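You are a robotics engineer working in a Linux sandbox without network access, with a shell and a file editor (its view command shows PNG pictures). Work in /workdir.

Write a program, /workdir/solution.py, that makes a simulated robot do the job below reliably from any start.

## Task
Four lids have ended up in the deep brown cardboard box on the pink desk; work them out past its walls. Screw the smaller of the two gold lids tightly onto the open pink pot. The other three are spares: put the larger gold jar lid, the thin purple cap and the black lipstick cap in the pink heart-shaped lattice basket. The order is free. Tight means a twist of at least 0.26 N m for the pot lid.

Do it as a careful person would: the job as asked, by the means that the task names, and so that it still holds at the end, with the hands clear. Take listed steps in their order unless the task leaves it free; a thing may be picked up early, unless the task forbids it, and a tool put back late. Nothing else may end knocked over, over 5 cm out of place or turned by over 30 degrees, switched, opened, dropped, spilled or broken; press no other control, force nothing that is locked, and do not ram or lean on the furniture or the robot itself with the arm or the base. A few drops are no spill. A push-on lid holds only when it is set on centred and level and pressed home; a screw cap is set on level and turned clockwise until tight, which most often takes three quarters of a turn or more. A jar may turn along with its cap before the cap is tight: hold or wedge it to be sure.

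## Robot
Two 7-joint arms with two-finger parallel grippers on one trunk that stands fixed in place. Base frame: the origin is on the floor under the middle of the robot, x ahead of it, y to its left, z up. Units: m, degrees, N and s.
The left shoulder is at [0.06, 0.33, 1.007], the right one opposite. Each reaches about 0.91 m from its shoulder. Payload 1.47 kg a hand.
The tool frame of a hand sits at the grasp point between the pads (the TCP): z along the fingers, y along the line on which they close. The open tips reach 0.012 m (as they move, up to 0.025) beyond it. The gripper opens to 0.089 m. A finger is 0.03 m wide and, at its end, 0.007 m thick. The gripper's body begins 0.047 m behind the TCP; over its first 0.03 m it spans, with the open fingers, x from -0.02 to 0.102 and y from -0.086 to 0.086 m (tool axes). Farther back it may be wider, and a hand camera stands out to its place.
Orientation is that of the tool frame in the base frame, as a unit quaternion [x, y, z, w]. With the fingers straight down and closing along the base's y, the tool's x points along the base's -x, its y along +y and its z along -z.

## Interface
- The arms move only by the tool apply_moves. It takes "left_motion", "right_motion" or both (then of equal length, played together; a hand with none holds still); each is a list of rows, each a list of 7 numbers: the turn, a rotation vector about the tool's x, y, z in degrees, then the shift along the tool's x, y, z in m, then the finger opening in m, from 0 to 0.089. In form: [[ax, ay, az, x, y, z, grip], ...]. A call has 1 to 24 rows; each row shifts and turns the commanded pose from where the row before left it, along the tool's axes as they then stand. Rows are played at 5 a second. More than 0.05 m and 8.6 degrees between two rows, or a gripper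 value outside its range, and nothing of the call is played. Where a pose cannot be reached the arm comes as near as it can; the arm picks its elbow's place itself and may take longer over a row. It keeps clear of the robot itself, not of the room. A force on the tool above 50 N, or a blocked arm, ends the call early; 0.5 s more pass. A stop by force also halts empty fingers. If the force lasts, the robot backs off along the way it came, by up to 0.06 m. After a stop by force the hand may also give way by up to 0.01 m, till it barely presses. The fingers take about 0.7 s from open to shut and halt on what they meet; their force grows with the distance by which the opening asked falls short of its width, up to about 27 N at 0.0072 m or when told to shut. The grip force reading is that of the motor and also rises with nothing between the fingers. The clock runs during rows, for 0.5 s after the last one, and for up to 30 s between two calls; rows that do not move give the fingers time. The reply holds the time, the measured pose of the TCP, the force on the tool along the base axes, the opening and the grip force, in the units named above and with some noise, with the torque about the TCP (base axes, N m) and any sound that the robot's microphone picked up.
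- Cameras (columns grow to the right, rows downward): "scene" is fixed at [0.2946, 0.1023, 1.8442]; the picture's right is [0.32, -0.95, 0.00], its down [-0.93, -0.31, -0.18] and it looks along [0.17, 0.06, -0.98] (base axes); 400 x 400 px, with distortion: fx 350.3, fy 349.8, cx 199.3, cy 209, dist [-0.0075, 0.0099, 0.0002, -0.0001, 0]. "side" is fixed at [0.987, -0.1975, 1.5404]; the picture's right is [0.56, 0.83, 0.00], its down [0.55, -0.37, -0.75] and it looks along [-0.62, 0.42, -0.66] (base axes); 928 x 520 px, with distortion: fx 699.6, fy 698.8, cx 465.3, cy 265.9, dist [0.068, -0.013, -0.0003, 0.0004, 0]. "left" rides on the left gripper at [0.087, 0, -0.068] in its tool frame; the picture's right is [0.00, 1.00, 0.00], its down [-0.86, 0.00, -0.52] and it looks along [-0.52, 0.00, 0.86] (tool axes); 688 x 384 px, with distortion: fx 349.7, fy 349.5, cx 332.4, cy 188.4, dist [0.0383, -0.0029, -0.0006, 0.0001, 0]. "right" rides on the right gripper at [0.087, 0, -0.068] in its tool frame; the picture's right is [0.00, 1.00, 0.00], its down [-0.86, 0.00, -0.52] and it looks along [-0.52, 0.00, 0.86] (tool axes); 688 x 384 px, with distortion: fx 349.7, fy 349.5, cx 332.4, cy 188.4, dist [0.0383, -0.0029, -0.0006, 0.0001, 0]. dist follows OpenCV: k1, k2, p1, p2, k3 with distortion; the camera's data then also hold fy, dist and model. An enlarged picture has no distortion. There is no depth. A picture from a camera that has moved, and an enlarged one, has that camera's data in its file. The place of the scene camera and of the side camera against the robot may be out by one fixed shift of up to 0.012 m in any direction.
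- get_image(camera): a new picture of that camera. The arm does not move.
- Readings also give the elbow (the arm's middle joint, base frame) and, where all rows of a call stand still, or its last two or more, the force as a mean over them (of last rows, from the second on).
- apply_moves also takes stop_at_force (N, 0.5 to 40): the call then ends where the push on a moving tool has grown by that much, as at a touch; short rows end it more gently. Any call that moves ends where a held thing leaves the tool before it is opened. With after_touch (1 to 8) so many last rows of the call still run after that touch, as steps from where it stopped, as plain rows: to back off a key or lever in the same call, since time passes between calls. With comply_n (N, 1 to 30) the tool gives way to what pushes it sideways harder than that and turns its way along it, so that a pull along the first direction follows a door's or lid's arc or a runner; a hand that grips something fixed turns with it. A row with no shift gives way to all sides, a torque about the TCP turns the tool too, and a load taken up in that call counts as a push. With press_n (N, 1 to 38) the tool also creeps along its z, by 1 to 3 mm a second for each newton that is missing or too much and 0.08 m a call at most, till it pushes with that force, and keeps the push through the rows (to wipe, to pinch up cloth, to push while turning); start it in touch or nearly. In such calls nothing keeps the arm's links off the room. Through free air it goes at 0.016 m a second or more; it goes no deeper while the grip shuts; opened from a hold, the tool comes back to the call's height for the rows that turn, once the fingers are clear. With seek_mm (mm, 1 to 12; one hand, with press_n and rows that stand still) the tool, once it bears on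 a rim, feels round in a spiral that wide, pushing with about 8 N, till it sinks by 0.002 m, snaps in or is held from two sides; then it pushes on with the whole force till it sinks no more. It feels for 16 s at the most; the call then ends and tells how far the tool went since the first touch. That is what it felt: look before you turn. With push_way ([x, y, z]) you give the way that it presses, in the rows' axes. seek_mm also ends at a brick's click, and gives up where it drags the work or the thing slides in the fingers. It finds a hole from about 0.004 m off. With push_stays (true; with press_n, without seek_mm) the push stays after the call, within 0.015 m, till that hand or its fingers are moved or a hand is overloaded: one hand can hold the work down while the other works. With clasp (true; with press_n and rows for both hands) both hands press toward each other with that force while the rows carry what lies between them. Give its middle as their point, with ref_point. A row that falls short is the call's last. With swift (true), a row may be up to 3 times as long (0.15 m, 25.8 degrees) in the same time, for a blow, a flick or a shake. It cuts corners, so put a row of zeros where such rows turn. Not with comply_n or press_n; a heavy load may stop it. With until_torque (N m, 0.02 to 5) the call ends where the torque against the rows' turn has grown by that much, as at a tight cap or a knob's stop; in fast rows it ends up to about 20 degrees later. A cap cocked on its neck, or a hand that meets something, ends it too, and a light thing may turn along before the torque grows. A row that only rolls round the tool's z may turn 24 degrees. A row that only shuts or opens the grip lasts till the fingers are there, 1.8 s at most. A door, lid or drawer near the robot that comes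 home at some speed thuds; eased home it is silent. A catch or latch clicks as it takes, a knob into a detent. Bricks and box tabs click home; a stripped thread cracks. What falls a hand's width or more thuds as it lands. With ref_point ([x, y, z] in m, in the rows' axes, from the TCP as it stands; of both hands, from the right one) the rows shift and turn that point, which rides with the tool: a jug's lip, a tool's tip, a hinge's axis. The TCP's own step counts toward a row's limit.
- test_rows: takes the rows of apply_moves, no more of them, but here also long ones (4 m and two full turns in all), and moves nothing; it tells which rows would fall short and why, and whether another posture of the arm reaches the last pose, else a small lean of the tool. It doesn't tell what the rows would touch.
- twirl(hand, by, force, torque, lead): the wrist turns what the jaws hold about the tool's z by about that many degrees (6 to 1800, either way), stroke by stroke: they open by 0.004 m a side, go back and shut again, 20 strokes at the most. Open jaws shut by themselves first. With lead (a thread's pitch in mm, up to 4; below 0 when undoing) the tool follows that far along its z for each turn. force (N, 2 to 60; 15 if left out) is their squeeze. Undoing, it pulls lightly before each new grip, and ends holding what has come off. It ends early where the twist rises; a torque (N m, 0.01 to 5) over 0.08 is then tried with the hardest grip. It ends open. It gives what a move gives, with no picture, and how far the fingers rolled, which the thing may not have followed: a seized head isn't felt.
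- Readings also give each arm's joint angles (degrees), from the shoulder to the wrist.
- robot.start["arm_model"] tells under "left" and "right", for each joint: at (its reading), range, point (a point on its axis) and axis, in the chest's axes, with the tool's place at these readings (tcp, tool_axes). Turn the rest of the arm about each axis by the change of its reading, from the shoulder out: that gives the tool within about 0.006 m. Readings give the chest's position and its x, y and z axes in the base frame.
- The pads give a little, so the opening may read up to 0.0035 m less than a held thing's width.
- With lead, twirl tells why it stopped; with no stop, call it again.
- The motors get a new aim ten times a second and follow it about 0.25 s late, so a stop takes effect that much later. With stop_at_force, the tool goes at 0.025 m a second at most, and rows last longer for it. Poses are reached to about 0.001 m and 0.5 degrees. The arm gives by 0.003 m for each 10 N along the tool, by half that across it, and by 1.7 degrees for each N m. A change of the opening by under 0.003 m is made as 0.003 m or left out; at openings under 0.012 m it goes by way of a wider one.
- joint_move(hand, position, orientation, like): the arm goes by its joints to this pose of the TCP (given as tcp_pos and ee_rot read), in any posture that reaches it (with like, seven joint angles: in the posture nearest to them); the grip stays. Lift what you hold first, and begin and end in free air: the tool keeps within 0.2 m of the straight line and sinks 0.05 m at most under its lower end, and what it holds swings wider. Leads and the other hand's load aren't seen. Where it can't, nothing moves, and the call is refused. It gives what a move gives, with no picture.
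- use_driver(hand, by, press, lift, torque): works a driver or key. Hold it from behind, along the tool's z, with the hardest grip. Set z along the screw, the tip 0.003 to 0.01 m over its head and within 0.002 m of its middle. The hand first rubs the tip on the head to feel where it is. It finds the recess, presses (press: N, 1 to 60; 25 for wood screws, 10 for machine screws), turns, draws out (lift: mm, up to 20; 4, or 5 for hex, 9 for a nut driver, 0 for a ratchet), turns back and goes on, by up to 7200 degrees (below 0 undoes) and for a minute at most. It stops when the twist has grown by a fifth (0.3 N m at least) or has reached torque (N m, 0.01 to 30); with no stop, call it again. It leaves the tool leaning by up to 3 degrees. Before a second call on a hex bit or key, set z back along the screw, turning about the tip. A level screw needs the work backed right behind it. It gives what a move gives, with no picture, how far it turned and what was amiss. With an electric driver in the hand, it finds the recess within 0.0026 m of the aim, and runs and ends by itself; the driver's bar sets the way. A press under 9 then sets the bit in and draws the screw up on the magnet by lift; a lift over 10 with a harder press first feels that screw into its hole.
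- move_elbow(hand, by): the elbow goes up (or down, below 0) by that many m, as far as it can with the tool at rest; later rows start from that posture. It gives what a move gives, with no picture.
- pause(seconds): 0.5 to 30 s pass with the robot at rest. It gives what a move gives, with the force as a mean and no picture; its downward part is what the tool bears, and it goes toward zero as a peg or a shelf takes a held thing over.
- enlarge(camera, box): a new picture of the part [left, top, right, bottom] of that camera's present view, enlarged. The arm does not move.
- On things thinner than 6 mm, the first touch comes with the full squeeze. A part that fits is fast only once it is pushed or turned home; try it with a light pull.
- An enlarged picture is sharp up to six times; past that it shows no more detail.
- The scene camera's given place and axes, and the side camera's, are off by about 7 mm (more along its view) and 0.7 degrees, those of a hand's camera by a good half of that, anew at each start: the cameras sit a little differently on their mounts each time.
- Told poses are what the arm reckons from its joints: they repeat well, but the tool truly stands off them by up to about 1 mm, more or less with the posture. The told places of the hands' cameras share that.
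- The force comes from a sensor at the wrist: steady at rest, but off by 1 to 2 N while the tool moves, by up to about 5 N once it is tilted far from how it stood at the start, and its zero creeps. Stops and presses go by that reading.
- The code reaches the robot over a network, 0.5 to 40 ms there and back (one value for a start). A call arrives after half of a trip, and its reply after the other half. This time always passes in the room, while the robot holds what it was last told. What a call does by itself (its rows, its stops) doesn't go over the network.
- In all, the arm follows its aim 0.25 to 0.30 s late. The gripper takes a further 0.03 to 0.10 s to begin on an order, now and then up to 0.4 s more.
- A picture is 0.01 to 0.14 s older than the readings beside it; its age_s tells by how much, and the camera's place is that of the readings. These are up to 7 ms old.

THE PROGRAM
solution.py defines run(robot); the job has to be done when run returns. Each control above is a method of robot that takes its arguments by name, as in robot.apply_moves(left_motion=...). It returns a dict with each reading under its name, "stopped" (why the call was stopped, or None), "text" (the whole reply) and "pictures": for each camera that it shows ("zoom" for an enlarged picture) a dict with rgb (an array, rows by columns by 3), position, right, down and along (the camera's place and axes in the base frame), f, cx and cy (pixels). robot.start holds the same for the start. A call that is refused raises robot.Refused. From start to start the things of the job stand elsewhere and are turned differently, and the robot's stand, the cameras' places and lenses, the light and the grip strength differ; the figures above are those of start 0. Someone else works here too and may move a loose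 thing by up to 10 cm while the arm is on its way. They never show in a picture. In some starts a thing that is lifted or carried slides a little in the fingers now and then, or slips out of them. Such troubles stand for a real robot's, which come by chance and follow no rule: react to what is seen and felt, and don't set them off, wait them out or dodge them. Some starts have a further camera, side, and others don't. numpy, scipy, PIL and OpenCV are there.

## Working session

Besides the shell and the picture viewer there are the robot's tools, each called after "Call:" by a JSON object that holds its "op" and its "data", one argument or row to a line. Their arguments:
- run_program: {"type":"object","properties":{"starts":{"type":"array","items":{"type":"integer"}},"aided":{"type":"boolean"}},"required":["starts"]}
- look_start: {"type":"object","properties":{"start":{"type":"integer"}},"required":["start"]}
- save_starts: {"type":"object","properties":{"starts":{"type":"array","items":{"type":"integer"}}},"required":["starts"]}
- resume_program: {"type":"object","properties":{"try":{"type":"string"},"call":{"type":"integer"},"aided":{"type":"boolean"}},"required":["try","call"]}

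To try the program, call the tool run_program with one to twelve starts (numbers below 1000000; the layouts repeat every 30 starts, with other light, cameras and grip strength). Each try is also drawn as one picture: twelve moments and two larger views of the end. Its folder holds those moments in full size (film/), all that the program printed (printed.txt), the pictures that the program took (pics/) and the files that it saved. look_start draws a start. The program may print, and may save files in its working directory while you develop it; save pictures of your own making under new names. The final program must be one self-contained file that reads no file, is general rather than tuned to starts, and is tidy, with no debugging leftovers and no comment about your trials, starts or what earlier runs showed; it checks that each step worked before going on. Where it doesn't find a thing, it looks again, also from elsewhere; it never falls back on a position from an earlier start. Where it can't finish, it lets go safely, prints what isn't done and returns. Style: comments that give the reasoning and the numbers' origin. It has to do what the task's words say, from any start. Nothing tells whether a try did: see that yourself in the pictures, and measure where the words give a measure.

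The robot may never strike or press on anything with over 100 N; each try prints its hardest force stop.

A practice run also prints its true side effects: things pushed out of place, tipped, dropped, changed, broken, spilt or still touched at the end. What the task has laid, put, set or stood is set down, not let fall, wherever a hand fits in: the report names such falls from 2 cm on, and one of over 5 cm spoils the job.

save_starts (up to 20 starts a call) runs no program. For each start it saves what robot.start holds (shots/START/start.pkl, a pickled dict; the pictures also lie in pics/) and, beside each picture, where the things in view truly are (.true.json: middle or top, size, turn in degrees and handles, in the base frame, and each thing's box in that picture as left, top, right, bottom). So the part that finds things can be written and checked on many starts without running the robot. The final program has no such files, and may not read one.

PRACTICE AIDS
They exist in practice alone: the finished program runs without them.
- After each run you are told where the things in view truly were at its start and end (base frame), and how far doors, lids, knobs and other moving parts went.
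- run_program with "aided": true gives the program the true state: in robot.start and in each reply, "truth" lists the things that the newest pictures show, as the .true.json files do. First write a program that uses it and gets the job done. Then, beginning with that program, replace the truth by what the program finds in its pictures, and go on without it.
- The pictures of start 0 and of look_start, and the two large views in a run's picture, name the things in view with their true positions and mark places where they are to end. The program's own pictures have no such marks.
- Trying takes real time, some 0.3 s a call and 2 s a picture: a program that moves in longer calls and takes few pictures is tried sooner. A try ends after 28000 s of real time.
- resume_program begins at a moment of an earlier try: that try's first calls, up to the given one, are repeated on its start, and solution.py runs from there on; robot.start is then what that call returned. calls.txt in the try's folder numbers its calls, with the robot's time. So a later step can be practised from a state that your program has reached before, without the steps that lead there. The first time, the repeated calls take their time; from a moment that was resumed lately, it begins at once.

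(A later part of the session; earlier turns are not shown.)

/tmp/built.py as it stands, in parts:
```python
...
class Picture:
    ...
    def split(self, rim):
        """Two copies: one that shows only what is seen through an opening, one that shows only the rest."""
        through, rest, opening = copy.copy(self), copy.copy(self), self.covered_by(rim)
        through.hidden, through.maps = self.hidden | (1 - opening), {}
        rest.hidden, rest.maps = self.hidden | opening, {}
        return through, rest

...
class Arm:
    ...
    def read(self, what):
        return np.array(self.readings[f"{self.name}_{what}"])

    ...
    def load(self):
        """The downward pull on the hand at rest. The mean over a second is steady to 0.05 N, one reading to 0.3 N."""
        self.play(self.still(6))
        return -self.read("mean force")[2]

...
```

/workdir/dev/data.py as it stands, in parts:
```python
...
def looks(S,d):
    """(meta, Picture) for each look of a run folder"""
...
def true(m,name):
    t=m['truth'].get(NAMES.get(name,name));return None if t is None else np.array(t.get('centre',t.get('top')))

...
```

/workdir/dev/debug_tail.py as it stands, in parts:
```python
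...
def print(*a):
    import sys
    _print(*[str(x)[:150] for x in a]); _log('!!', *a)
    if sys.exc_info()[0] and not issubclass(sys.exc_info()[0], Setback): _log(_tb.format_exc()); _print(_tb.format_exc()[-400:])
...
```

```bash
cd /workdir; cat > dev/moved.py <<'E'
import sys,glob,pickle,os,numpy as np,re
np.set_printoptions(precision=3,suppress=True)
for a in sys.argv[1:]:
  for d in sorted(glob.glob(f'/workdir/runs/{a}*')):
    if not os.path.exists(d+'/looks.pkl'): continue
    T={}
    with open(d+'/looks.pkl','rb') as f:
        while True:
            try: m=pickle.load(f)
            except EOFError: break
            for k,t in m['truth'].items():
                if 'centre' in t and 'ring' not in k and 'cube' not in k and 'block' not in k: T.setdefault(k,[]).append((m['n'],np.array(t['centre'])))
    out=[]
    for k,v in T.items():
        if k in('jar lid','pot lid','lipstick cap','marker cap'): continue
        e=[np.linalg.norm(c-v[0][1]) for n,c in v]
        if max(e)>.004: out.append(f"{k} {max(e)*1e3:.0f}mm @{next(n for (n,c),x in zip(v,e) if x>.004)}")
    leans=re.findall(r'plan_stowing \[.*?\] \[(.*?)\]',open(d+'/log.txt').read())
    print(d[-11:],out,[int(float(l.split()[1])) for l in leans])
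E
python3 dev/moved.py 034 035 036 038 039
```

```text
034_start62 ['rose balm pot 9mm @234', 'size marker 49mm @56'] [-1, 0, -7, -12]
034_start70 [] [-15, -19, -17]
034_start72 ['size marker 49mm @135'] [-1, 0, -2]
034_start73 ['size marker 49mm @132'] [1, 0, -2]
034_start74 [] [0, 0, 0]
034_start75 ['rose balm pot 4mm @244', 'size marker 49mm @132'] [0, 0, -7]
034_start76 ['rose balm pot 4mm @250', 'size marker 49mm @131'] [0, 0, -1]
034_start77 ['rose balm pot 5mm @250', 'size marker 49mm @130'] [0, 0, -3]
034_start78 [] [2, 0, 0]
034_start79 ['rose balm pot 5mm @249', 'size marker 49mm @134'] [0, 0, -4]
034_start80 ['size marker 49mm @132'] [0, 0, -2]
034_start81 [] [-1, 0, 0]
035_start14 [] [0, 0, -1, 0]
035_start17 ['size marker 49mm @125'] [-1, 0, -1, 0, 0, -3]
035_start21 [] [-1, 0, -2, 4, -8, -6]
035_start29 ['size marker 49mm @172'] [1, 0, -1, -1]
/035_start5 ['pompom pen 34mm @169', 'size marker 49mm @172'] [1, 0, 0, 0, 0]
/035_start6 [] [1, 0, -7]
035_start65 ['size marker 49mm @144'] [1, 0, 0]
036_start12 ['lattice basket 12mm @107'] [-1, -1, -2, 0, 0, 0, -4, 0, 0]
036_start19 ['size marker 49mm @140'] [-1, 0, -7, -6, 0]
036_start29 ['pompom pen 36mm @195', 'pencil 19mm @195'] [0, 0, 0, 0, 0, 13]
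/036_start3 ['pompom pen 32mm @295', 'size marker 49mm @131', 'pencil 33mm @295'] [-1, 0, 12, -14, -4, -9, 3, -7, -12, -8, 5, 15]
/036_start6 [] [1, 0, 0, 13, -4, 4]
/036_start8 ['size marker 49mm @190'] [0, 0, 0, -6, 0]
/038_start6 [] [0]
/039_start6 ['pompom pen 38mm @147', 'pencil 17mm @147'] [8, 13]
```

```bash
cd /workdir; python3 - <<'E'
import json,glob,numpy as np
for s in (0,5,6,10,29):
    T={}
    for f in glob.glob(f'shots/{s}/pics/*.true.json'):
        for t in json.load(open(f))['things']: T[t['name']]=t
    for k in('pompom pen','pencil','pen pot','lattice basket'):
        if k in T: print(s,k,{a:b for a,b in T[k].items() if a not in('name','box')})
E
grep -h "plan_stowing" runs/035_start5/log.txt; grep -n "#16[0-9] " runs/035_start5/log.txt | cut -c1-130; grep -h "plan_stowing" runs/034_start7[2-7]/log.txt
```

```text
0 lattice basket {'top': [0.663, 0.387, 0.779], 'size': [0.136, 0.08], 'yaw': -90.0}
5 lattice basket {'top': [0.713, 0.287, 0.779], 'size': [0.136, 0.08], 'yaw': -90.0}
6 lattice basket {'top': [0.663, 0.287, 0.779], 'size': [0.136, 0.08], 'yaw': -90.0}
10 lattice basket {'top': [0.813, 0.187, 0.779], 'size': [0.136, 0.08], 'yaw': -90.0}
29 lattice basket {'top': [0.613, 0.387, 0.779], 'size': [0.136, 0.08], 'yaw': -90.0}
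    plan_stowing [0.7027 0.2978 0.8314] [357.   1.  12.] room 0.0030 w0.0 None
    plan_stowing [0.7039 0.251  0.8474] [345.  -0.  -0.] room 0.0031 w0.0 None
    plan_stowing [0.7227 0.3229 0.8477] [345.  -0.  -0.] room 0.0030 w0.0 None
    plan_stowing [0.7135 0.321  0.848 ] [345.   0.   0.] room 0.0030 w0.0 None
    plan_stowing [0.7255 0.3232 0.8475] [346.  -0.   0.] room 0.0030 w0.0 None
323:  #160 t259.7 apply l n3  p[0.7259, 0.3233, 0.9848] a[346.   0.   0.] F[0.3, 0.2, -0.5] T[-0.03, 0.05, 0.0] w0.0215 g28.1 J7 1
324:  #161 t265.6 apply l n7 {'stop_at_force': 3.0} p[0.726, 0.3228, 0.8589] a[346.   0.   0.] F[0.2, 0.3, -0.4] T[-0.06, 0.03, 0.
325:  #162 t268.2 apply l n16 {'stop_at_force': 3.0} p[0.7261, 0.3231, 0.8442] a[346.   0.   0.] F[0.5, 0.6, 0.2] T[-0.07, 0.05, 0
327:  #163 t269.6 apply l n3  p[0.7261, 0.3231, 0.8442] a[346.   0.   0.] F[0.3, 0.5, -0.3] T[-0.07, 0.06, 0.01] w0.0285 g0.1 J7 1
328:  #164 t271.1 apply l n5  p[0.7258, 0.3237, 0.9148] a[346.   0.   0.] F[0.3, 0.3, -0.2] T[-0.03, 0.05, 0.0] w0.0285 g0.0 J7 14
329:  #165 t272.8 apply l n3  p[0.7258, 0.3237, 0.9147] a[346.   0.   0.] F[0.4, 0.2, -0.3] T[-0.02, 0.08, 0.0] w0.0888 g0.1 J7 14
330:  #167 t278.3 apply l n24  p[0.6888, 0.3234, 1.0045] a[186.  30.   4.] F[1.0, 0.2, -0.9] T[-0.04, 0.06, -0.01] w0.0888 g0.0 J7
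331:  #168 t279.4 apply l n3  p[0.6868, 0.323, 0.9959] a[179.  31.   0.] F[0.7, 0.0, -1.1] T[-0.02, 0.03, -0.01] w0.0888 g0.1 J7 -
332:  #169 image left
    plan_stowing [0.6526 0.3975 0.8312] [ 1. -1. 12.] room 0.0030 w0.0 None
    plan_stowing [0.6555 0.3517 0.8482] [345.  -0.   0.] room 0.0033 w0.0 None
    plan_stowing [0.6786 0.3481 0.8313] [ 1. -2.  1.] room 0.0030 w0.0 None
    plan_stowing [0.6527 0.3494 0.8329] [359.   1.  10.] room 0.0030 w0.0 None
    plan_stowing [0.652  0.3026 0.8477] [345.  -0.  -0.] room 0.0030 w0.0 None
    plan_stowing [0.6749 0.3    0.8316] [356.  -2.  -0.] room 0.0031 w0.0 None
    plan_stowing [0.7004 0.3983 0.8308] [ 1. -0. 12.] room 0.0030 w0.0 None
    plan_stowing [0.7108 0.3471 0.8477] [349.   0.   0.] room 0.0033 w0.0 None
    plan_stowing [0.7187 0.4215 0.8477] [346.   0.   0.] room 0.0030 w0.0 None
    plan_stowing [0.6526 0.3497 0.8309] [360.  -0.  12.] room 0.0030 w0.0 None
    plan_stowing [0.6596 0.3038 0.8483] [345.   0.  -0.] room 0.0031 w0.0 None
    plan_stowing [0.6841 0.305  0.8319] [359.  -7.   1.] room 0.0030 w0.0 None
    plan_stowing [0.6524 0.3973 0.8285] [ 0. -0.  4.] room 0.0030 w0.0 None
    plan_stowing [0.6516 0.3512 0.8481] [345.  -0.  -0.] room 0.0035 w0.0 None
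    plan_stowing [0.6747 0.3478 0.831 ] [358.  -1.  -1.] room 0.0031 w0.0 None
    plan_stowing [0.701  0.347  0.8298] [ 1.  0. 11.] room 0.0030 w0.0 None
    plan_stowing [0.7002 0.2987 0.8467] [345.   0.  -0.] room 0.0033 w0.0 None
    plan_stowing [0.7204 0.2982 0.8305] [354.  -3.  -1.] room 0.0031 w0.0 None
```

View /workdir/shots/5/pics/000_side.png

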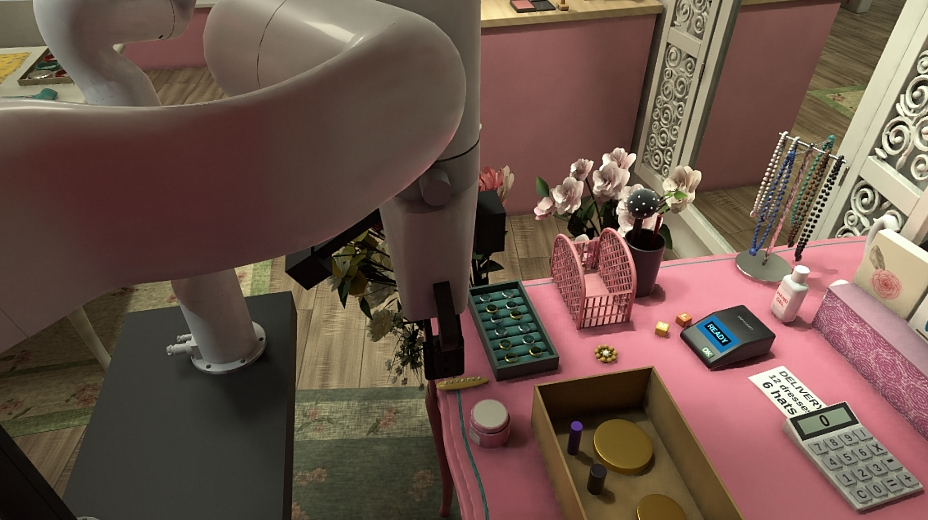

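```bash
cd /workdir; ls; ls dev/src; wc -l dev/src/*; cat dev/src/30_plan.py
```

```text
dev
pics
runs
shots
solution.py
start0
00_head.py
10_geometry.py
15_shapes.py
20_picture.py
25_find.py
30_plan.py
40_arm.py
50_desk.py
60_job.py
   14 dev/src/00_head.py
   68 dev/src/10_geometry.py
  164 dev/src/15_shapes.py
  181 dev/src/20_picture.py
  196 dev/src/25_find.py
  290 dev/src/30_plan.py
  207 dev/src/40_arm.py
  279 dev/src/50_desk.py
  427 dev/src/60_job.py
 1826 total
# ---------------------------------------------------------------------------- planning
# The hand comes down and goes up vertically and all obstacles stand on the desk, so a plan only
# needs checking at its lowest pose. Each merit counts in metres of room round the hand.

AMPLE = 0.012       # more room than this is no better: the pictures place things to about 2 mm
PAD_HALF = 0.016    # half a finger's width
FLOOR_GAP = 0.003   # left under the shut fingertips
LID_TILT = 32.0     # at this slant the jar lid is 7 mm narrower than the basket, and hangs down to its floor
SLACK = 0.06        # the furthest that a thing is moved to make room round it
SLIDE_SHARE = 0.72  # a lid under the fingertips goes this much of their way
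MAX_ROLL = 0.02     # a stroke: should the cap jam, the box is not dragged far
POT_TILT = 28.0     # lets the holding hand reach the pot from the side and still stay above the desk
LIFT = 0.03         # from here up, the fingers on the pot lid can turn beside the box's wall
TWIST_RANGE = 40.0  # a snug lid is tight within about 20 degrees


@dataclass
class Plan:
    pos: np.ndarray
    rot: np.ndarray
    room: float = AMPLE
    way: object = None  # how the step goes on from there
    width: float = 0.0  # of what comes between the pads


def best_choice(merit, *ranges):
    """The values within their ranges that have the most merit: the best of a crowd breed the next crowd.
    Steps as from one of them to another follow the narrow ridges that tight places make."""
    low, high = np.array(ranges, float).T
    random = np.random.default_rng(0)
    choices = random.uniform(low, high, (1500, len(low)))
    for spread in np.geomspace(0.15, 0.003, 16):
        best = choices[np.argsort(-merit(*choices.T))[:20]]
        steps = np.vstack([random.normal(0, spread, (100, len(low))) * (high - low),
                           0.7 * (random.choice(best, 100) - random.choice(best, 100))])
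        choices = np.vstack([best, np.clip(random.choice(best, 200) + steps, low, high)])
    return choices[merit(*choices.T).argmax()]


def room(pos, rot, shape, obstacles):
    """For each tool pose, the smallest gap between the shape's points and the obstacles."""
    points = pos[..., None, :] + shape @ np.swapaxes(rot, -1, -2)
    gaps = np.full(points.shape[:-1], AMPLE)
    for obstacle in obstacles:
        low = points[..., 2] < obstacle.top + AMPLE
        gaps[low] = np.minimum(gaps[low], obstacle.gap(points[low]))
    return gaps.min(-1)


def worth(gap, needed=0.003):
    """Room that is needed counts five times."""
    return gap - 4 * np.maximum(needed - gap, 0)


def opening_for(width):
    """Little play round a lid, which lies near walls; more round a cap, which a brush would topple."""
    return min(width + (0.024 if width < 0.03 else 0.013), FULL_OPENING)


def release_opening(width):
    return min(width + 0.007, FULL_OPENING)


def pad_point(rot, opening, across, beside=0.0):
    """From the TCP to a point on the fingertips' end."""
    return rotate(rot, linkage(opening)[1] * Z + np.multiply.outer(across, X) + np.multiply.outer(beside, Y))


def low_side(rot, axis):
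    """-1 to 1: which way along this tool axis is downhill, if it slopes by 5 degrees or more."""
    return np.clip(-rot[..., 2, axis] / np.sin(np.radians(5)), -1, 1)


def in_line(cap, yaw, by_ends):
    """Of the two yaws at which the fingers shut across a lying cap, or on its ends, the one that `yaw` picks."""
    return bearing(cap.axes[:, 2]) + 180 * np.round(yaw / 180) + 90 * by_ends


def grasp_pose(thing, width, yaw, lean, aside):
    """The fingers shut level. On a cap they may be set `aside`, to keep off a wall."""
    if thing.lying:
        yaw = in_line(thing, yaw, width == thing.length)
    rot, middle = hand_rotation(yaw, lean), thing.centre + np.multiply.outer(aside, np.ones(3)) * heading(yaw)
    if not thing.low:  # by its top 15 mm, which keeps the hand high at the basket
        return middle + (thing.length / 2 - 0.008) * Z - rot @ ((linkage(width)[1] - 0.007) * Z), rot
    # The pads' lowest corners go almost to the floor, and 3 mm past the line on which they meet the thing.
    pos = middle - pad_point(rot, width, (PAD_HALF - 0.0035) * low_side(rot, 0))
    floor = 2 * thing.centre[2] - thing.top
    pos[..., 2] = floor + FLOOR_GAP - pad_point(rot, width, PAD_HALF * low_side(rot, 0))[..., 2]
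    return pos, rot


def cover(cap, width, pos, rot):
    """How far the pads reach over a lying cap's axis, or over the upper half of its ends."""
    if width == cap.length:
        spots = cap.centre + cap.radius / 2 * Z
    else:
        spots = cap.centre + np.outer([-0.3, -0.15, 0, 0.15, 0.3], cap.length * cap.axes[:, 2])
    x, _, z = np.moveaxis((spots - pos[:, None]) @ rot, -1, 0)
    return np.minimum(PAD_HALF - np.abs(x), linkage(width)[1] - z).max(-1)


def sliding_cost(thing, way, obstacles):
    """What speaks against sliding a thing: the distance, and what it would brush or run into."""
    places = [thing.centre + share * way for share in (0.4, 0.7, 1)]
    gap = np.min([room(place, thing.axes, thing.surface(), obstacles) for place in places], axis=0)
    return 0.05 * np.linalg.norm(way, axis=1) + np.maximum(0.008 - gap, 0) + 5 * np.maximum(-0.002 - gap, 0)


def plan_grasp(arm, thing, obstacles, leans, slack=0.0):
    """`leans` holds the least, the best and the most lean with which the thing can be put down again.
    With `slack` the plan's way tells where to move it first: a lid slides any way, a lying cap only rolls."""
    def shift(x, y):
        return np.multiply.outer(x, np.cross(Z, thing.axes[:, 2])) if thing.lying else np.stack([x, y, 0 * x], -1)

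    def gap(width, pos, rot):
        return room(pos, rot, hand_shape(opening_for(width)), obstacles)

    def merit(width, x, y, yaw, lean, aside):
        pos, rot = grasp_pose(thing, width, yaw, lean, aside)
        way = shift(x, y)
        cost = (0.0003 * np.abs(lean - leans[1]) + (0.05 if thing.lying else 0.5) * np.abs(aside)
                + arm.strain(pos + way, rot))
        if thing.lying:  # across it the hand stays narrower, and goes deeper into the basket
            cost += 10 * np.maximum(0.004 - cover(thing, width, pos, rot), 0) + 0.05 * width
        if slack:
            cost += sliding_cost(thing, way, obstacles)
        return worth(gap(width, pos + way, rot)) - cost

    furthest = 0.0 if thing.flat else 0.03 if thing.lying else 0.01
    ranges = (-slack, slack), (-slack, slack), (-90, 270), leans[::2], (-furthest, furthest)
    choices = [(width, best_choice(functools.partial(merit, width), *ranges))
               for width in [thing.width] + [thing.length] * bool(thing.lying)]
    width, (x, y, *angles) = max(choices, key=lambda choice: merit(choice[0], *choice[1][:, None])[0])
    pos, rot = grasp_pose(thing, width, *angles)
    return Plan(pos + shift(x, y), rot, gap(width, pos + shift(x, y), rot), shift(x, y), width)


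def stroke_room(pos, rot, way, obstacles):
    return np.min([room(pos + share * way, rot, hand_shape(0.0), obstacles) for share in (0, 0.5, 1)], axis=0)


def plan_slide(arm, lid, way, obstacles):
    """How to set the shut fingertips' lowest corner on a lid so that they stay on it and clear of the rest."""
    way = way / SLIDE_SHARE

    def pose(x, y, yaw, lean):
        rot = hand_rotation(yaw, lean)
        contact = at_height(lid.centre, lid.top) + np.stack([x, y, 0 * x], -1)
        return contact - pad_point(rot, 0.0, PAD_HALF * low_side(rot, 0)), rot

    def merit(x, y, yaw, lean):
        pos, rot = pose(x, y, yaw, lean)
        slip = (1 - SLIDE_SHARE) * way
        off_middle = np.maximum(np.hypot(x, y), np.hypot(x + slip[0], y + slip[1]))
        return (worth(stroke_room(pos, rot, way, obstacles)) - 0.0002 * lean - 0.1 * off_middle
                - np.maximum(off_middle - lid.radius + 0.01, 0) - arm.strain(pos, rot) - arm.strain(pos + way, rot))

    pos, rot = pose(*best_choice(merit, (-0.025, 0.025), (-0.025, 0.025), (-90, 270), (0, 35)))
    return Plan(pos, rot, stroke_room(pos, rot, way, obstacles), way)


def plan_roll(arm, cap, way, obstacles):
    """A lying cap grips the card too well to slide, so it is rolled under the shut fingertips' long edge.
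    It goes half of their way, and the stroke ends when it has fallen back to their rear corner."""
    def stroke(along, start, yaw, lean, roll):
        yaw = in_line(cap, yaw, True)
        rot = hand_rotation(yaw, lean, roll)
        edge = rot[..., 0] * np.sign(rot[..., 0] @ way)[..., None]
        contact = cap.centre + np.multiply.outer(along, cap.axes[:, 2]) - cap.radius * hand_rotation(yaw, lean)[..., 2]
        pos = contact - start[..., None] * edge - pad_point(rot, 0.0, 0.0, 0.007 * low_side(rot, 1))
        rolled = np.minimum(start + PAD_HALF + 0.002, min(np.linalg.norm(way), MAX_ROLL))
        return pos, rot, rolled[..., None] * (unit(way) + edge)

    def merit(along, start, yaw, lean, roll):
        pos, rot, path = stroke(along, start, yaw, lean, roll)
        gap = stroke_room(pos, rot, path, obstacles)
        return (0.2 * gap - 4 * np.maximum(0.003 - gap, 0) + 0.3 * np.linalg.norm(path, axis=1) - 0.1 * np.abs(along)
                - 0.02 * np.abs(start) - 0.0001 * (np.abs(lean) + np.abs(roll)) - arm.strain(pos, rot))

    inner = cap.length / 2 - 0.005
    choice = best_choice(merit, (-inner, inner), (0.003 - PAD_HALF, 0.01), (-90, 270), (-22, 22), (-30, 30))
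    pos, rot, path = (part[0] for part in stroke(*choice[:, None]))
    return Plan(pos, rot, stroke_room(pos, rot, path, obstacles), path)


def plan_setting_down(arm, place, obstacles):
    """How to set the held thing down at a place on the desk, leaning as it was taken."""
    hold = arm.hold

    def pose(yaw):
        rot = turn(Z, yaw) @ hold.origin[1]
        pos = place - rot @ hold.offset
        pos[..., 2] = place[2] - (hold.shape() @ hold.origin[1][2]).min()
        return pos, rot

    def gap(pos, rot):
        return room(pos, rot, hand_shape(release_opening(hold.width)), obstacles)

    def merit(yaw):
        return gap(*pose(yaw)) - arm.strain(*pose(yaw)) - 1e-6 * np.abs(yaw)

    pos, rot = pose(*best_choice(merit, (-180, 180)))
    return Plan(pos, rot, gap(pos, rot))


def plan_stowing(arm, basket, others):
    """How to set the held thing down in the basket: as low as the hand fits in, and a cap upright."""
    hold = arm.hold
    # The camera stays on the robot's side, where it has been looking for anything in the way.
    square = bearing(basket.axes[:, 0])
    square -= 180 * np.round((square - bearing(basket.centre - arm.shoulder)) / 180)
    hand = hand_shape(release_opening(hold.width))

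    def pose(x, y, height, yaw, lean, roll):
        rot = hand_rotation(square + yaw, lean, roll)
        pos = basket.centre + np.stack([x, y, 0 * x], -1) @ turn(Z, square).T - rot @ hold.offset
        lowest = (rot[..., 2, :] @ hold.shape().T).min(-1)
        pos[..., 2] = basket.centre[2] + basket.FLOOR + np.maximum(height, 0) - lowest
        return pos, rot

    def gap(pos, rot):
        return np.minimum(room(pos, rot, hand, [basket] + others),
                          room(pos, rot, hold.shape(), [Walls(basket, basket.centre)] + others))

    def merit(x, y, height, yaw, lean, roll):
        pos, rot = pose(x, y, height, yaw, lean, roll)
        if hold.thing.flat:  # toward one end, which leaves the floor at the other for the caps
            fault = 0.3 * np.abs(y - 0.015)
        else:
            upright = np.abs(rot[:, 2] @ hold.axes[:, 2])
            fault = 0.0 if abs(hold.axes[2, 2]) < 0.7 else 0.0001 * np.degrees(np.arccos(np.minimum(upright, 1)))
        cost = 0.1 * np.maximum(height, 0) + fault + arm.strain(pos, rot)
        return worth(np.minimum(gap(pos, rot), 0.003), 0.001) - cost

    pos, rot = pose(*best_choice(merit, (-0.03, 0.03), (-0.06, 0.06), (-0.03, 0.04), (-15, 15), (-20, 15), (-12, 12)))
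    return Plan(pos, rot, gap(pos, rot))


def plan_stroke(arm, lid, pos, obstacles):
    """The longest clockwise turn of the upright hand at `pos` that its last joint allows and that takes no
    knuckle near the box. Gives the plan for its start and its length in degrees."""
    step = 10
    rots = hand_rotation(bearing(pos - arm.shoulder) - 180 - np.arange(-145, 146, step))
    gaps = room(pos, rots, hand_shape(opening_for(lid.width)), obstacles) - arm.stretch(pos, rots)
    runs, _ = ndimage.label(gaps >= min(0.005, gaps.max() - 0.001))
    free = np.flatnonzero(runs == np.bincount(runs)[1:].argmax() + 1)
    return Plan(pos, rots[free[0]], gaps[free[0]], step * (len(free) - 1))


def plan_tightening(turner, holder, pot, pos, obstacles):
    """The turner lifts the pot by its lid and leans away; the holder takes its body from the side, camera up.
    Gives the turner's plan on the standing pot; its way holds the plans of both hands in the air."""
    foot = pot.centre - pot.length / 2 * Z
    above_foot = pos[2] - foot[2]
    side = np.sign(holder.shoulder[1] - turner.shoulder[1])
    open_hand, shut_hand = hand_shape(opening_for(pot.width)), hand_shape(pot.width)
    # Far out, the holder's hand is nearly in line with its forearm, and to point it aside winds up the wrist.
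    aside_cost = 0.0001 + 0.006 * max(apart(foot, holder.shoulder) - 0.55, 0)

    def poses(toward, camera, back):
        tip_over = turn(heading(toward - 90), POT_TILT)
        axis, out = tip_over @ Z, rotate(tip_over, heading(toward))
        base = foot + 0.025 * Z - np.multiply.outer(back, X)  # low, so that a slip does no harm
        # The holder's pads reach from 4 mm under the foot to 9 mm under the lid, and 7 mm past the pot's axis.
        return ((base + above_foot * axis, tip_over @ hand_rotation(toward + camera)),
                (base + 0.012 * axis + 0.010 * out, np.stack([axis, np.cross(axis, out), -out], -1)))

    def gap(toward, camera, back, spin):
        (turn_pos, turn_rot), holding = poses(toward, camera, back)
        return np.min([room(pos, hand_rotation(toward + camera + spin), open_hand, obstacles),
                       room(pos + LIFT * Z, hand_rotation(toward + camera + spin / 2), shut_hand, obstacles),
                       room(turn_pos, turn_rot, shut_hand, obstacles),
                       room(turn_pos, turn_rot @ turn(Z, TWIST_RANGE), shut_hand, obstacles),
                       room(*holding, open_hand, obstacles)], axis=0)

    def merit(toward, camera, back, spin):
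        turning, (hold_pos, hold_rot) = poses(toward, camera, back)
        # Pointing straight away from its shoulder keeps the holder's elbow up, but its wrist must not come too near.
        cramp = np.maximum(0.33 - apart(hold_pos - holder.wrist_back * hold_rot[..., 2], holder.shoulder), 0)
        least = gap(toward, camera, back, spin)
        return (least - 5 * np.maximum(0.005 - least, 0) - 0.4 * back - 2 * cramp**2 - 0.00002 * np.abs(spin)
                - aside_cost * np.abs(wrap(toward - bearing(holder.shoulder - foot)))
                - turner.strain(pos + LIFT * Z, hand_rotation(toward + camera + spin))
                - turner.strain(*turning) - holder.strain(hold_pos, hold_rot))

    # All through the twist the turner's camera points away from the holder's to within 55 degrees.
    choice = best_choice(merit, sorted((85 * side, 135 * side)), (TWIST_RANGE - 55, 55), (0, 0.025), (-70, 70))
    toward, camera, _, spin = choice
    return Plan(pos, hand_rotation(toward + camera + spin), gap(*choice), [Plan(*pose) for pose in poses(*choice[:3])])
```

```bash
cd /workdir; cat dev/src/00_head.py dev/src/10_geometry.py dev/src/15_shapes.py; cat dev/ed.py; cat dev/build.py; cat dev/mk.py
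```

```text
"""Take four lids out of a cardboard box: one is screwed onto its pot, three go into a basket."""

import contextlib
import copy
import functools
import itertools
from dataclasses import dataclass

import cv2
import numpy as np
from scipy import ndimage
from scipy.optimize import least_squares
from scipy.spatial.distance import cdist
from scipy.spatial.transform import Rotation
# ---------------------------------------------------------------------------- geometry

X, Y, Z = np.eye(3)
FINGERS_DOWN = np.diag([-1.0, 1.0, -1.0])


def turn(axis, degrees):
    """The rotation about an axis; like most functions here it also works on whole arrays of values."""
    return Rotation.from_rotvec(np.asarray(degrees, float)[..., None] * axis, degrees=True).as_matrix()


def rotate(rot, v):
    return (rot @ v[..., None])[..., 0]


def unit(v):
    return v / np.linalg.norm(v, axis=-1, keepdims=True)


def bearing(v):
    return np.degrees(np.arctan2(v[..., 1], v[..., 0]))


def heading(degrees):
    return turn(Z, degrees)[..., 0]


def wrap(degrees):
    return (degrees + 180.0) % 360.0 - 180.0


def at_height(point, z):
    return np.array([point[0], point[1], z])


def apart(a, b):
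    """Level distance between two points."""
    return np.hypot(a[..., 0] - b[..., 0], a[..., 1] - b[..., 1])


def hand_rotation(yaw, lean=0.0, roll=0.0):
    """At yaw 0 the hand's camera is on the robot's side; a lean above 0 raises the camera's side."""
    return turn(Z, yaw) @ FINGERS_DOWN @ turn(Y, lean) @ turn(X, roll)


def angle_between(rot_a, rot_b):
    return np.degrees(np.arccos(np.clip(((rot_a * rot_b).sum((-2, -1)) - 1) / 2, -1, 1)))


def swing_between(rot_a, rot_b):
    """The shortest turn that brings one tool z onto the other, as a rotation vector."""
    axis = np.cross(rot_a[:, 2], rot_b[:, 2])
    return unit(axis + 1e-12) * np.arctan2(np.linalg.norm(axis), rot_a[:, 2] @ rot_b[:, 2])


def spin_between(rot_a, rot_b):
    """The turn round the tool's z that is left over after that swing, in degrees."""
    return bearing(rot_a.T @ Rotation.from_rotvec(-swing_between(rot_a, rot_b)).apply(rot_b[:, 0]))


def line(a, b, step):
    a, b = np.asarray(a, float), np.asarray(b, float)
    return np.linspace(a, b, int(np.linalg.norm(b - a) / step) + 2)


def level_grid(middle, reach, step):
    offsets = np.arange(-round(reach / step), round(reach / step) + 1) * step
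    return middle + np.stack(np.meshgrid(offsets, offsets, [0.0]), -1).reshape(-1, 3)
# ---------------------------------------------------------------------------- the things and the hand


def outside(a, b):
    """Signed distance from a corner, given the signed distances from its two faces."""
    return np.hypot(np.maximum(a, 0), np.maximum(b, 0)) + np.minimum(np.maximum(a, b), 0)


class Thing:
    """Something of known shape. `centre` and `axes` (z along it) say where it was last seen, if at all.
    Each kind has gap(points): the distance of each point from it, below zero inside it."""

    centre = axes = None

    def local(self, points):
        return (points - self.centre) @ self.axes


class Cylinder(Thing):
    """A lid, a cap or the pot. `corners` trace the outline by which it is found in a picture."""

    def __init__(self, name, colour, width, length, coloured_width=None):
        self.name, self.colour, self.width, self.radius, self.length = name, colour, width, width / 2, length
        self.corners = (coloured_width or width) / 2 * heading(np.arange(0, 360, 15))
        self.flat = length < self.radius
        self.upturned = None  # whether a lid lies hollow side up, once that has been felt

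    @property
    def lying(self):
        return abs(self.axes[2, 2]) < 0.5

    @property
    def low(self):
        return self.flat or self.lying

    @property
    def top(self):
        return self.centre[2] + (self.surface() @ self.axes[2]).max()

    def surface(self):
        """Points on both rims and half way between them, in its own axes."""
        rim = self.radius * unit(self.corners)
        return np.vstack([rim + share * self.length * Z for share in (-0.5, 0, 0.5)])

    def gap(self, points):
        local = self.local(points)
        return outside(np.hypot(local[..., 0], local[..., 1]) - self.radius, np.abs(local[..., 2]) - self.length / 2)


class Container(Thing):
    FLOOR = 0.004

    def inset(self, points):
        """How far each point lies inside the walls, seen from above."""
        return -outside(*np.moveaxis(np.abs(self.local(points)[..., :2]) - self.INNER, -1, 0))


class Box(Container):
    """The cardboard box: 0.18 x 0.24 x 0.09 m outside, of 4 mm card; `centre` is half way up."""

    name, colour, length = "box", "brown", 0.09
    INNER, WALL = np.array([0.086, 0.116]), 0.004
    corners = np.array([[1, 1, 0], [-1, 1, 0], [-1, -1, 0], [1, -1, 0]]) * [0.09, 0.12, 0]

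    @property
    def top(self):
        return self.centre[2] + self.length / 2

    def rim(self):
        ends = self.centre + (np.sign(self.corners) * [*self.INNER, 0] + self.length / 2 * Z) @ self.axes.T
        return np.vstack([line(a, b, 0.02) for a, b in zip(ends, np.roll(ends, 1, axis=0))])

    def hull(self):
        return self.centre + np.vstack([self.corners + side * self.length / 2 * Z for side in (-1, 1)]) @ self.axes.T

    def gap(self, points):
        return outside(np.abs(self.inset(points) + self.WALL / 2) - self.WALL / 2, points[..., 2] - self.top)


class Basket(Container):
    """The lattice basket, long along its own y; `centre` is the middle of its foot. Its end walls are
    low, and its long walls rise from their height in half an ellipse with a solid rim."""

    name = "basket"
    INNER, WALL = np.array([0.042, 0.0725]), 0.007
    OUTER = np.array([0.049, 0.077])
    END_HEIGHT = 0.075
    ARCH_RISE = 0.056

    @property
    def top(self):
        return self.centre[2] + self.END_HEIGHT + self.ARCH_RISE

    def gap(self, points):
        x, y, z = np.moveaxis(self.local(points), -1, 0)
        x, y, rise = np.abs(x), np.abs(y), np.maximum(z - self.END_HEIGHT, 0)
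        past_arch = (np.hypot(y / self.OUTER[1], rise / self.ARCH_RISE) - 1) * self.ARCH_RISE
        long_walls = outside(np.maximum(self.INNER[0] - x, x - self.OUTER[0]), past_arch)
        end_walls = outside(np.maximum(self.INNER[1] - y, y - self.OUTER[1]),
                            np.maximum(x - self.OUTER[0], z - self.END_HEIGHT))
        return np.minimum(long_walls, end_walls)

    def edges(self):
        """Points on the edges of its rims and of its floor, and the way each edge runs there."""
        angle = np.radians(np.linspace(15, 165, 21))
        arch = np.c_[0 * angle, self.OUTER[1] * np.cos(angle), self.END_HEIGHT + self.ARCH_RISE * np.sin(angle)]
        curves = []
        for x, y in (self.INNER, self.OUTER, -self.INNER, -self.OUTER):
            curves += [arch + [x, 0, 0], line([-0.036, y, self.END_HEIGHT], [0.036, y, self.END_HEIGHT], 0.008)]
        for x, y in (self.INNER + 0.001, -self.INNER - 0.001):
            curves += [line([x, -0.06, self.FLOOR], [x, 0.06, self.FLOOR], 0.008),
                       line([-0.036, y, self.FLOOR], [0.036, y, self.FLOOR], 0.008)]
        return np.vstack(curves), unit(np.vstack([np.gradient(curve, axis=0) for curve in curves]))


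class Walls:
    """A container as an obstacle to work at a place: all that lies beyond its walls from there counts as solid."""

    def __init__(self, container, place):
        self.container, self.top, self.inside = container, container.top, container.inset(place) > 0

    def gap(self, points):
        inset = self.container.inset(points)
        return outside(inset if self.inside else -inset - self.container.WALL, points[..., 2] - self.top)


FULL_OPENING = 0.089


def linkage(opening):
    """The fingers ride on 55 mm links hinged 35 mm beside the tool's axis, 91 mm behind the TCP.
    Gives the links' angle and the tool z of the fingertips, which reach further as they shut."""
    angle = np.arccos((opening / 2 - 0.009) / 0.055)
    return angle, 0.055 * np.sin(angle) - 0.030


def slab(outline, half, across):
    """Points on an outline of (sideways, z) corners, drawn out by +-half along tool axis `across`."""
    edge = np.vstack([line(a, b, 0.006)[:-1] for a, b in zip(outline, outline[1:] + outline[:1])])
    return np.vstack([np.insert(edge, across, offset, axis=1) for offset in line(-half, half, 0.009)])


@functools.cache
def finger_shape(opening):
    """The finger on the tool's +y side with its link, as measured in the hand's own pictures."""
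    angle, tip = linkage(opening)
    pad = opening / 2
    joint = (0.041 + 0.055 * np.cos(angle), tip - 0.058)
    knuckle = (0.035 + 0.056 * np.cos(angle - 0.445), 0.056 * np.sin(angle - 0.445) - 0.091)
    finger = [(pad, tip), (pad + 0.007, tip), (pad + 0.007, tip - 0.009), (pad + 0.0135, tip - 0.009),
              (pad + 0.016, tip - 0.045), joint, (pad, tip - 0.045)]
    return np.vstack([slab(finger, 0.016, 0), slab([joint, knuckle, (0.04, -0.094)], 0.007, 0)])


@functools.cache
def hand_shape(opening):
    """Points on the whole hand in tool axes: fingers, body, camera, its stalk and the plug opposite."""
    finger = finger_shape(opening)
    body = [(-0.023, -0.047), (0.023, -0.047), (0.0375, -0.15), (-0.0375, -0.15)]
    camera = [(0.080, -0.078), (0.104, -0.064), (0.115, -0.085), (0.092, -0.098)]
    stalk = [(0.035, -0.115), (0.085, -0.086)]
    plug = [(-0.03, -0.081), (-0.059, -0.081), (-0.059, -0.118)]
    return np.vstack([finger, finger * [1, -1, 1], slab(body, 0.052, 1), slab(camera, 0.013, 1),
                      slab(stalk, 0.005, 1), slab(plug, 0.02, 1)])
def ed(name,*pairs):
    import glob
    p=glob.glob(f'/workdir/dev/src/{name}*')[0] if name[0].isdigit() else name;s=open(p).read()
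    for a,b in zip(pairs[::2],pairs[1::2]):
        if isinstance(a,tuple):
            i=s.index(a[0]);j=s.index(a[1],i) if a[1] else len(s);s=s[:i]+b+s[j:]
        else:
            assert s.count(a)==1,(s.count(a),a);s=s.replace(a,b)
    open(p,'w').write(s)
import glob,sys
txt='\n\n'.join(open(f).read() for f in sorted(glob.glob('/workdir/dev/src/*.py')))
if 'final' not in sys.argv: txt+=open('/workdir/dev/debug_tail.py').read()
for a in sys.argv[1:]:
    if a.endswith('.py'): txt+=open(a).read()
compile(txt,'solution.py','exec');open('/workdir/solution.py','w').write(txt);print(txt.count('\n'),'lines')
# mk.py start=mode ... : builds solution.py with dev/x.py and a table of modes per start
import sys,pickle,subprocess
M={}
for a in sys.argv[1:]:
    s,m=a.split('=');M[tuple(round(v,3) for v in pickle.load(open(f'/workdir/shots/{s}/start.pkl','rb'))['left_tcp_pos'])]=m
open('/tmp/modes.py','w').write(f'\n_MODES = {M!r}\n'+open('/workdir/dev/x.py').read())
subprocess.run(['python3','/workdir/dev/build.py','/tmp/modes.py'])
```

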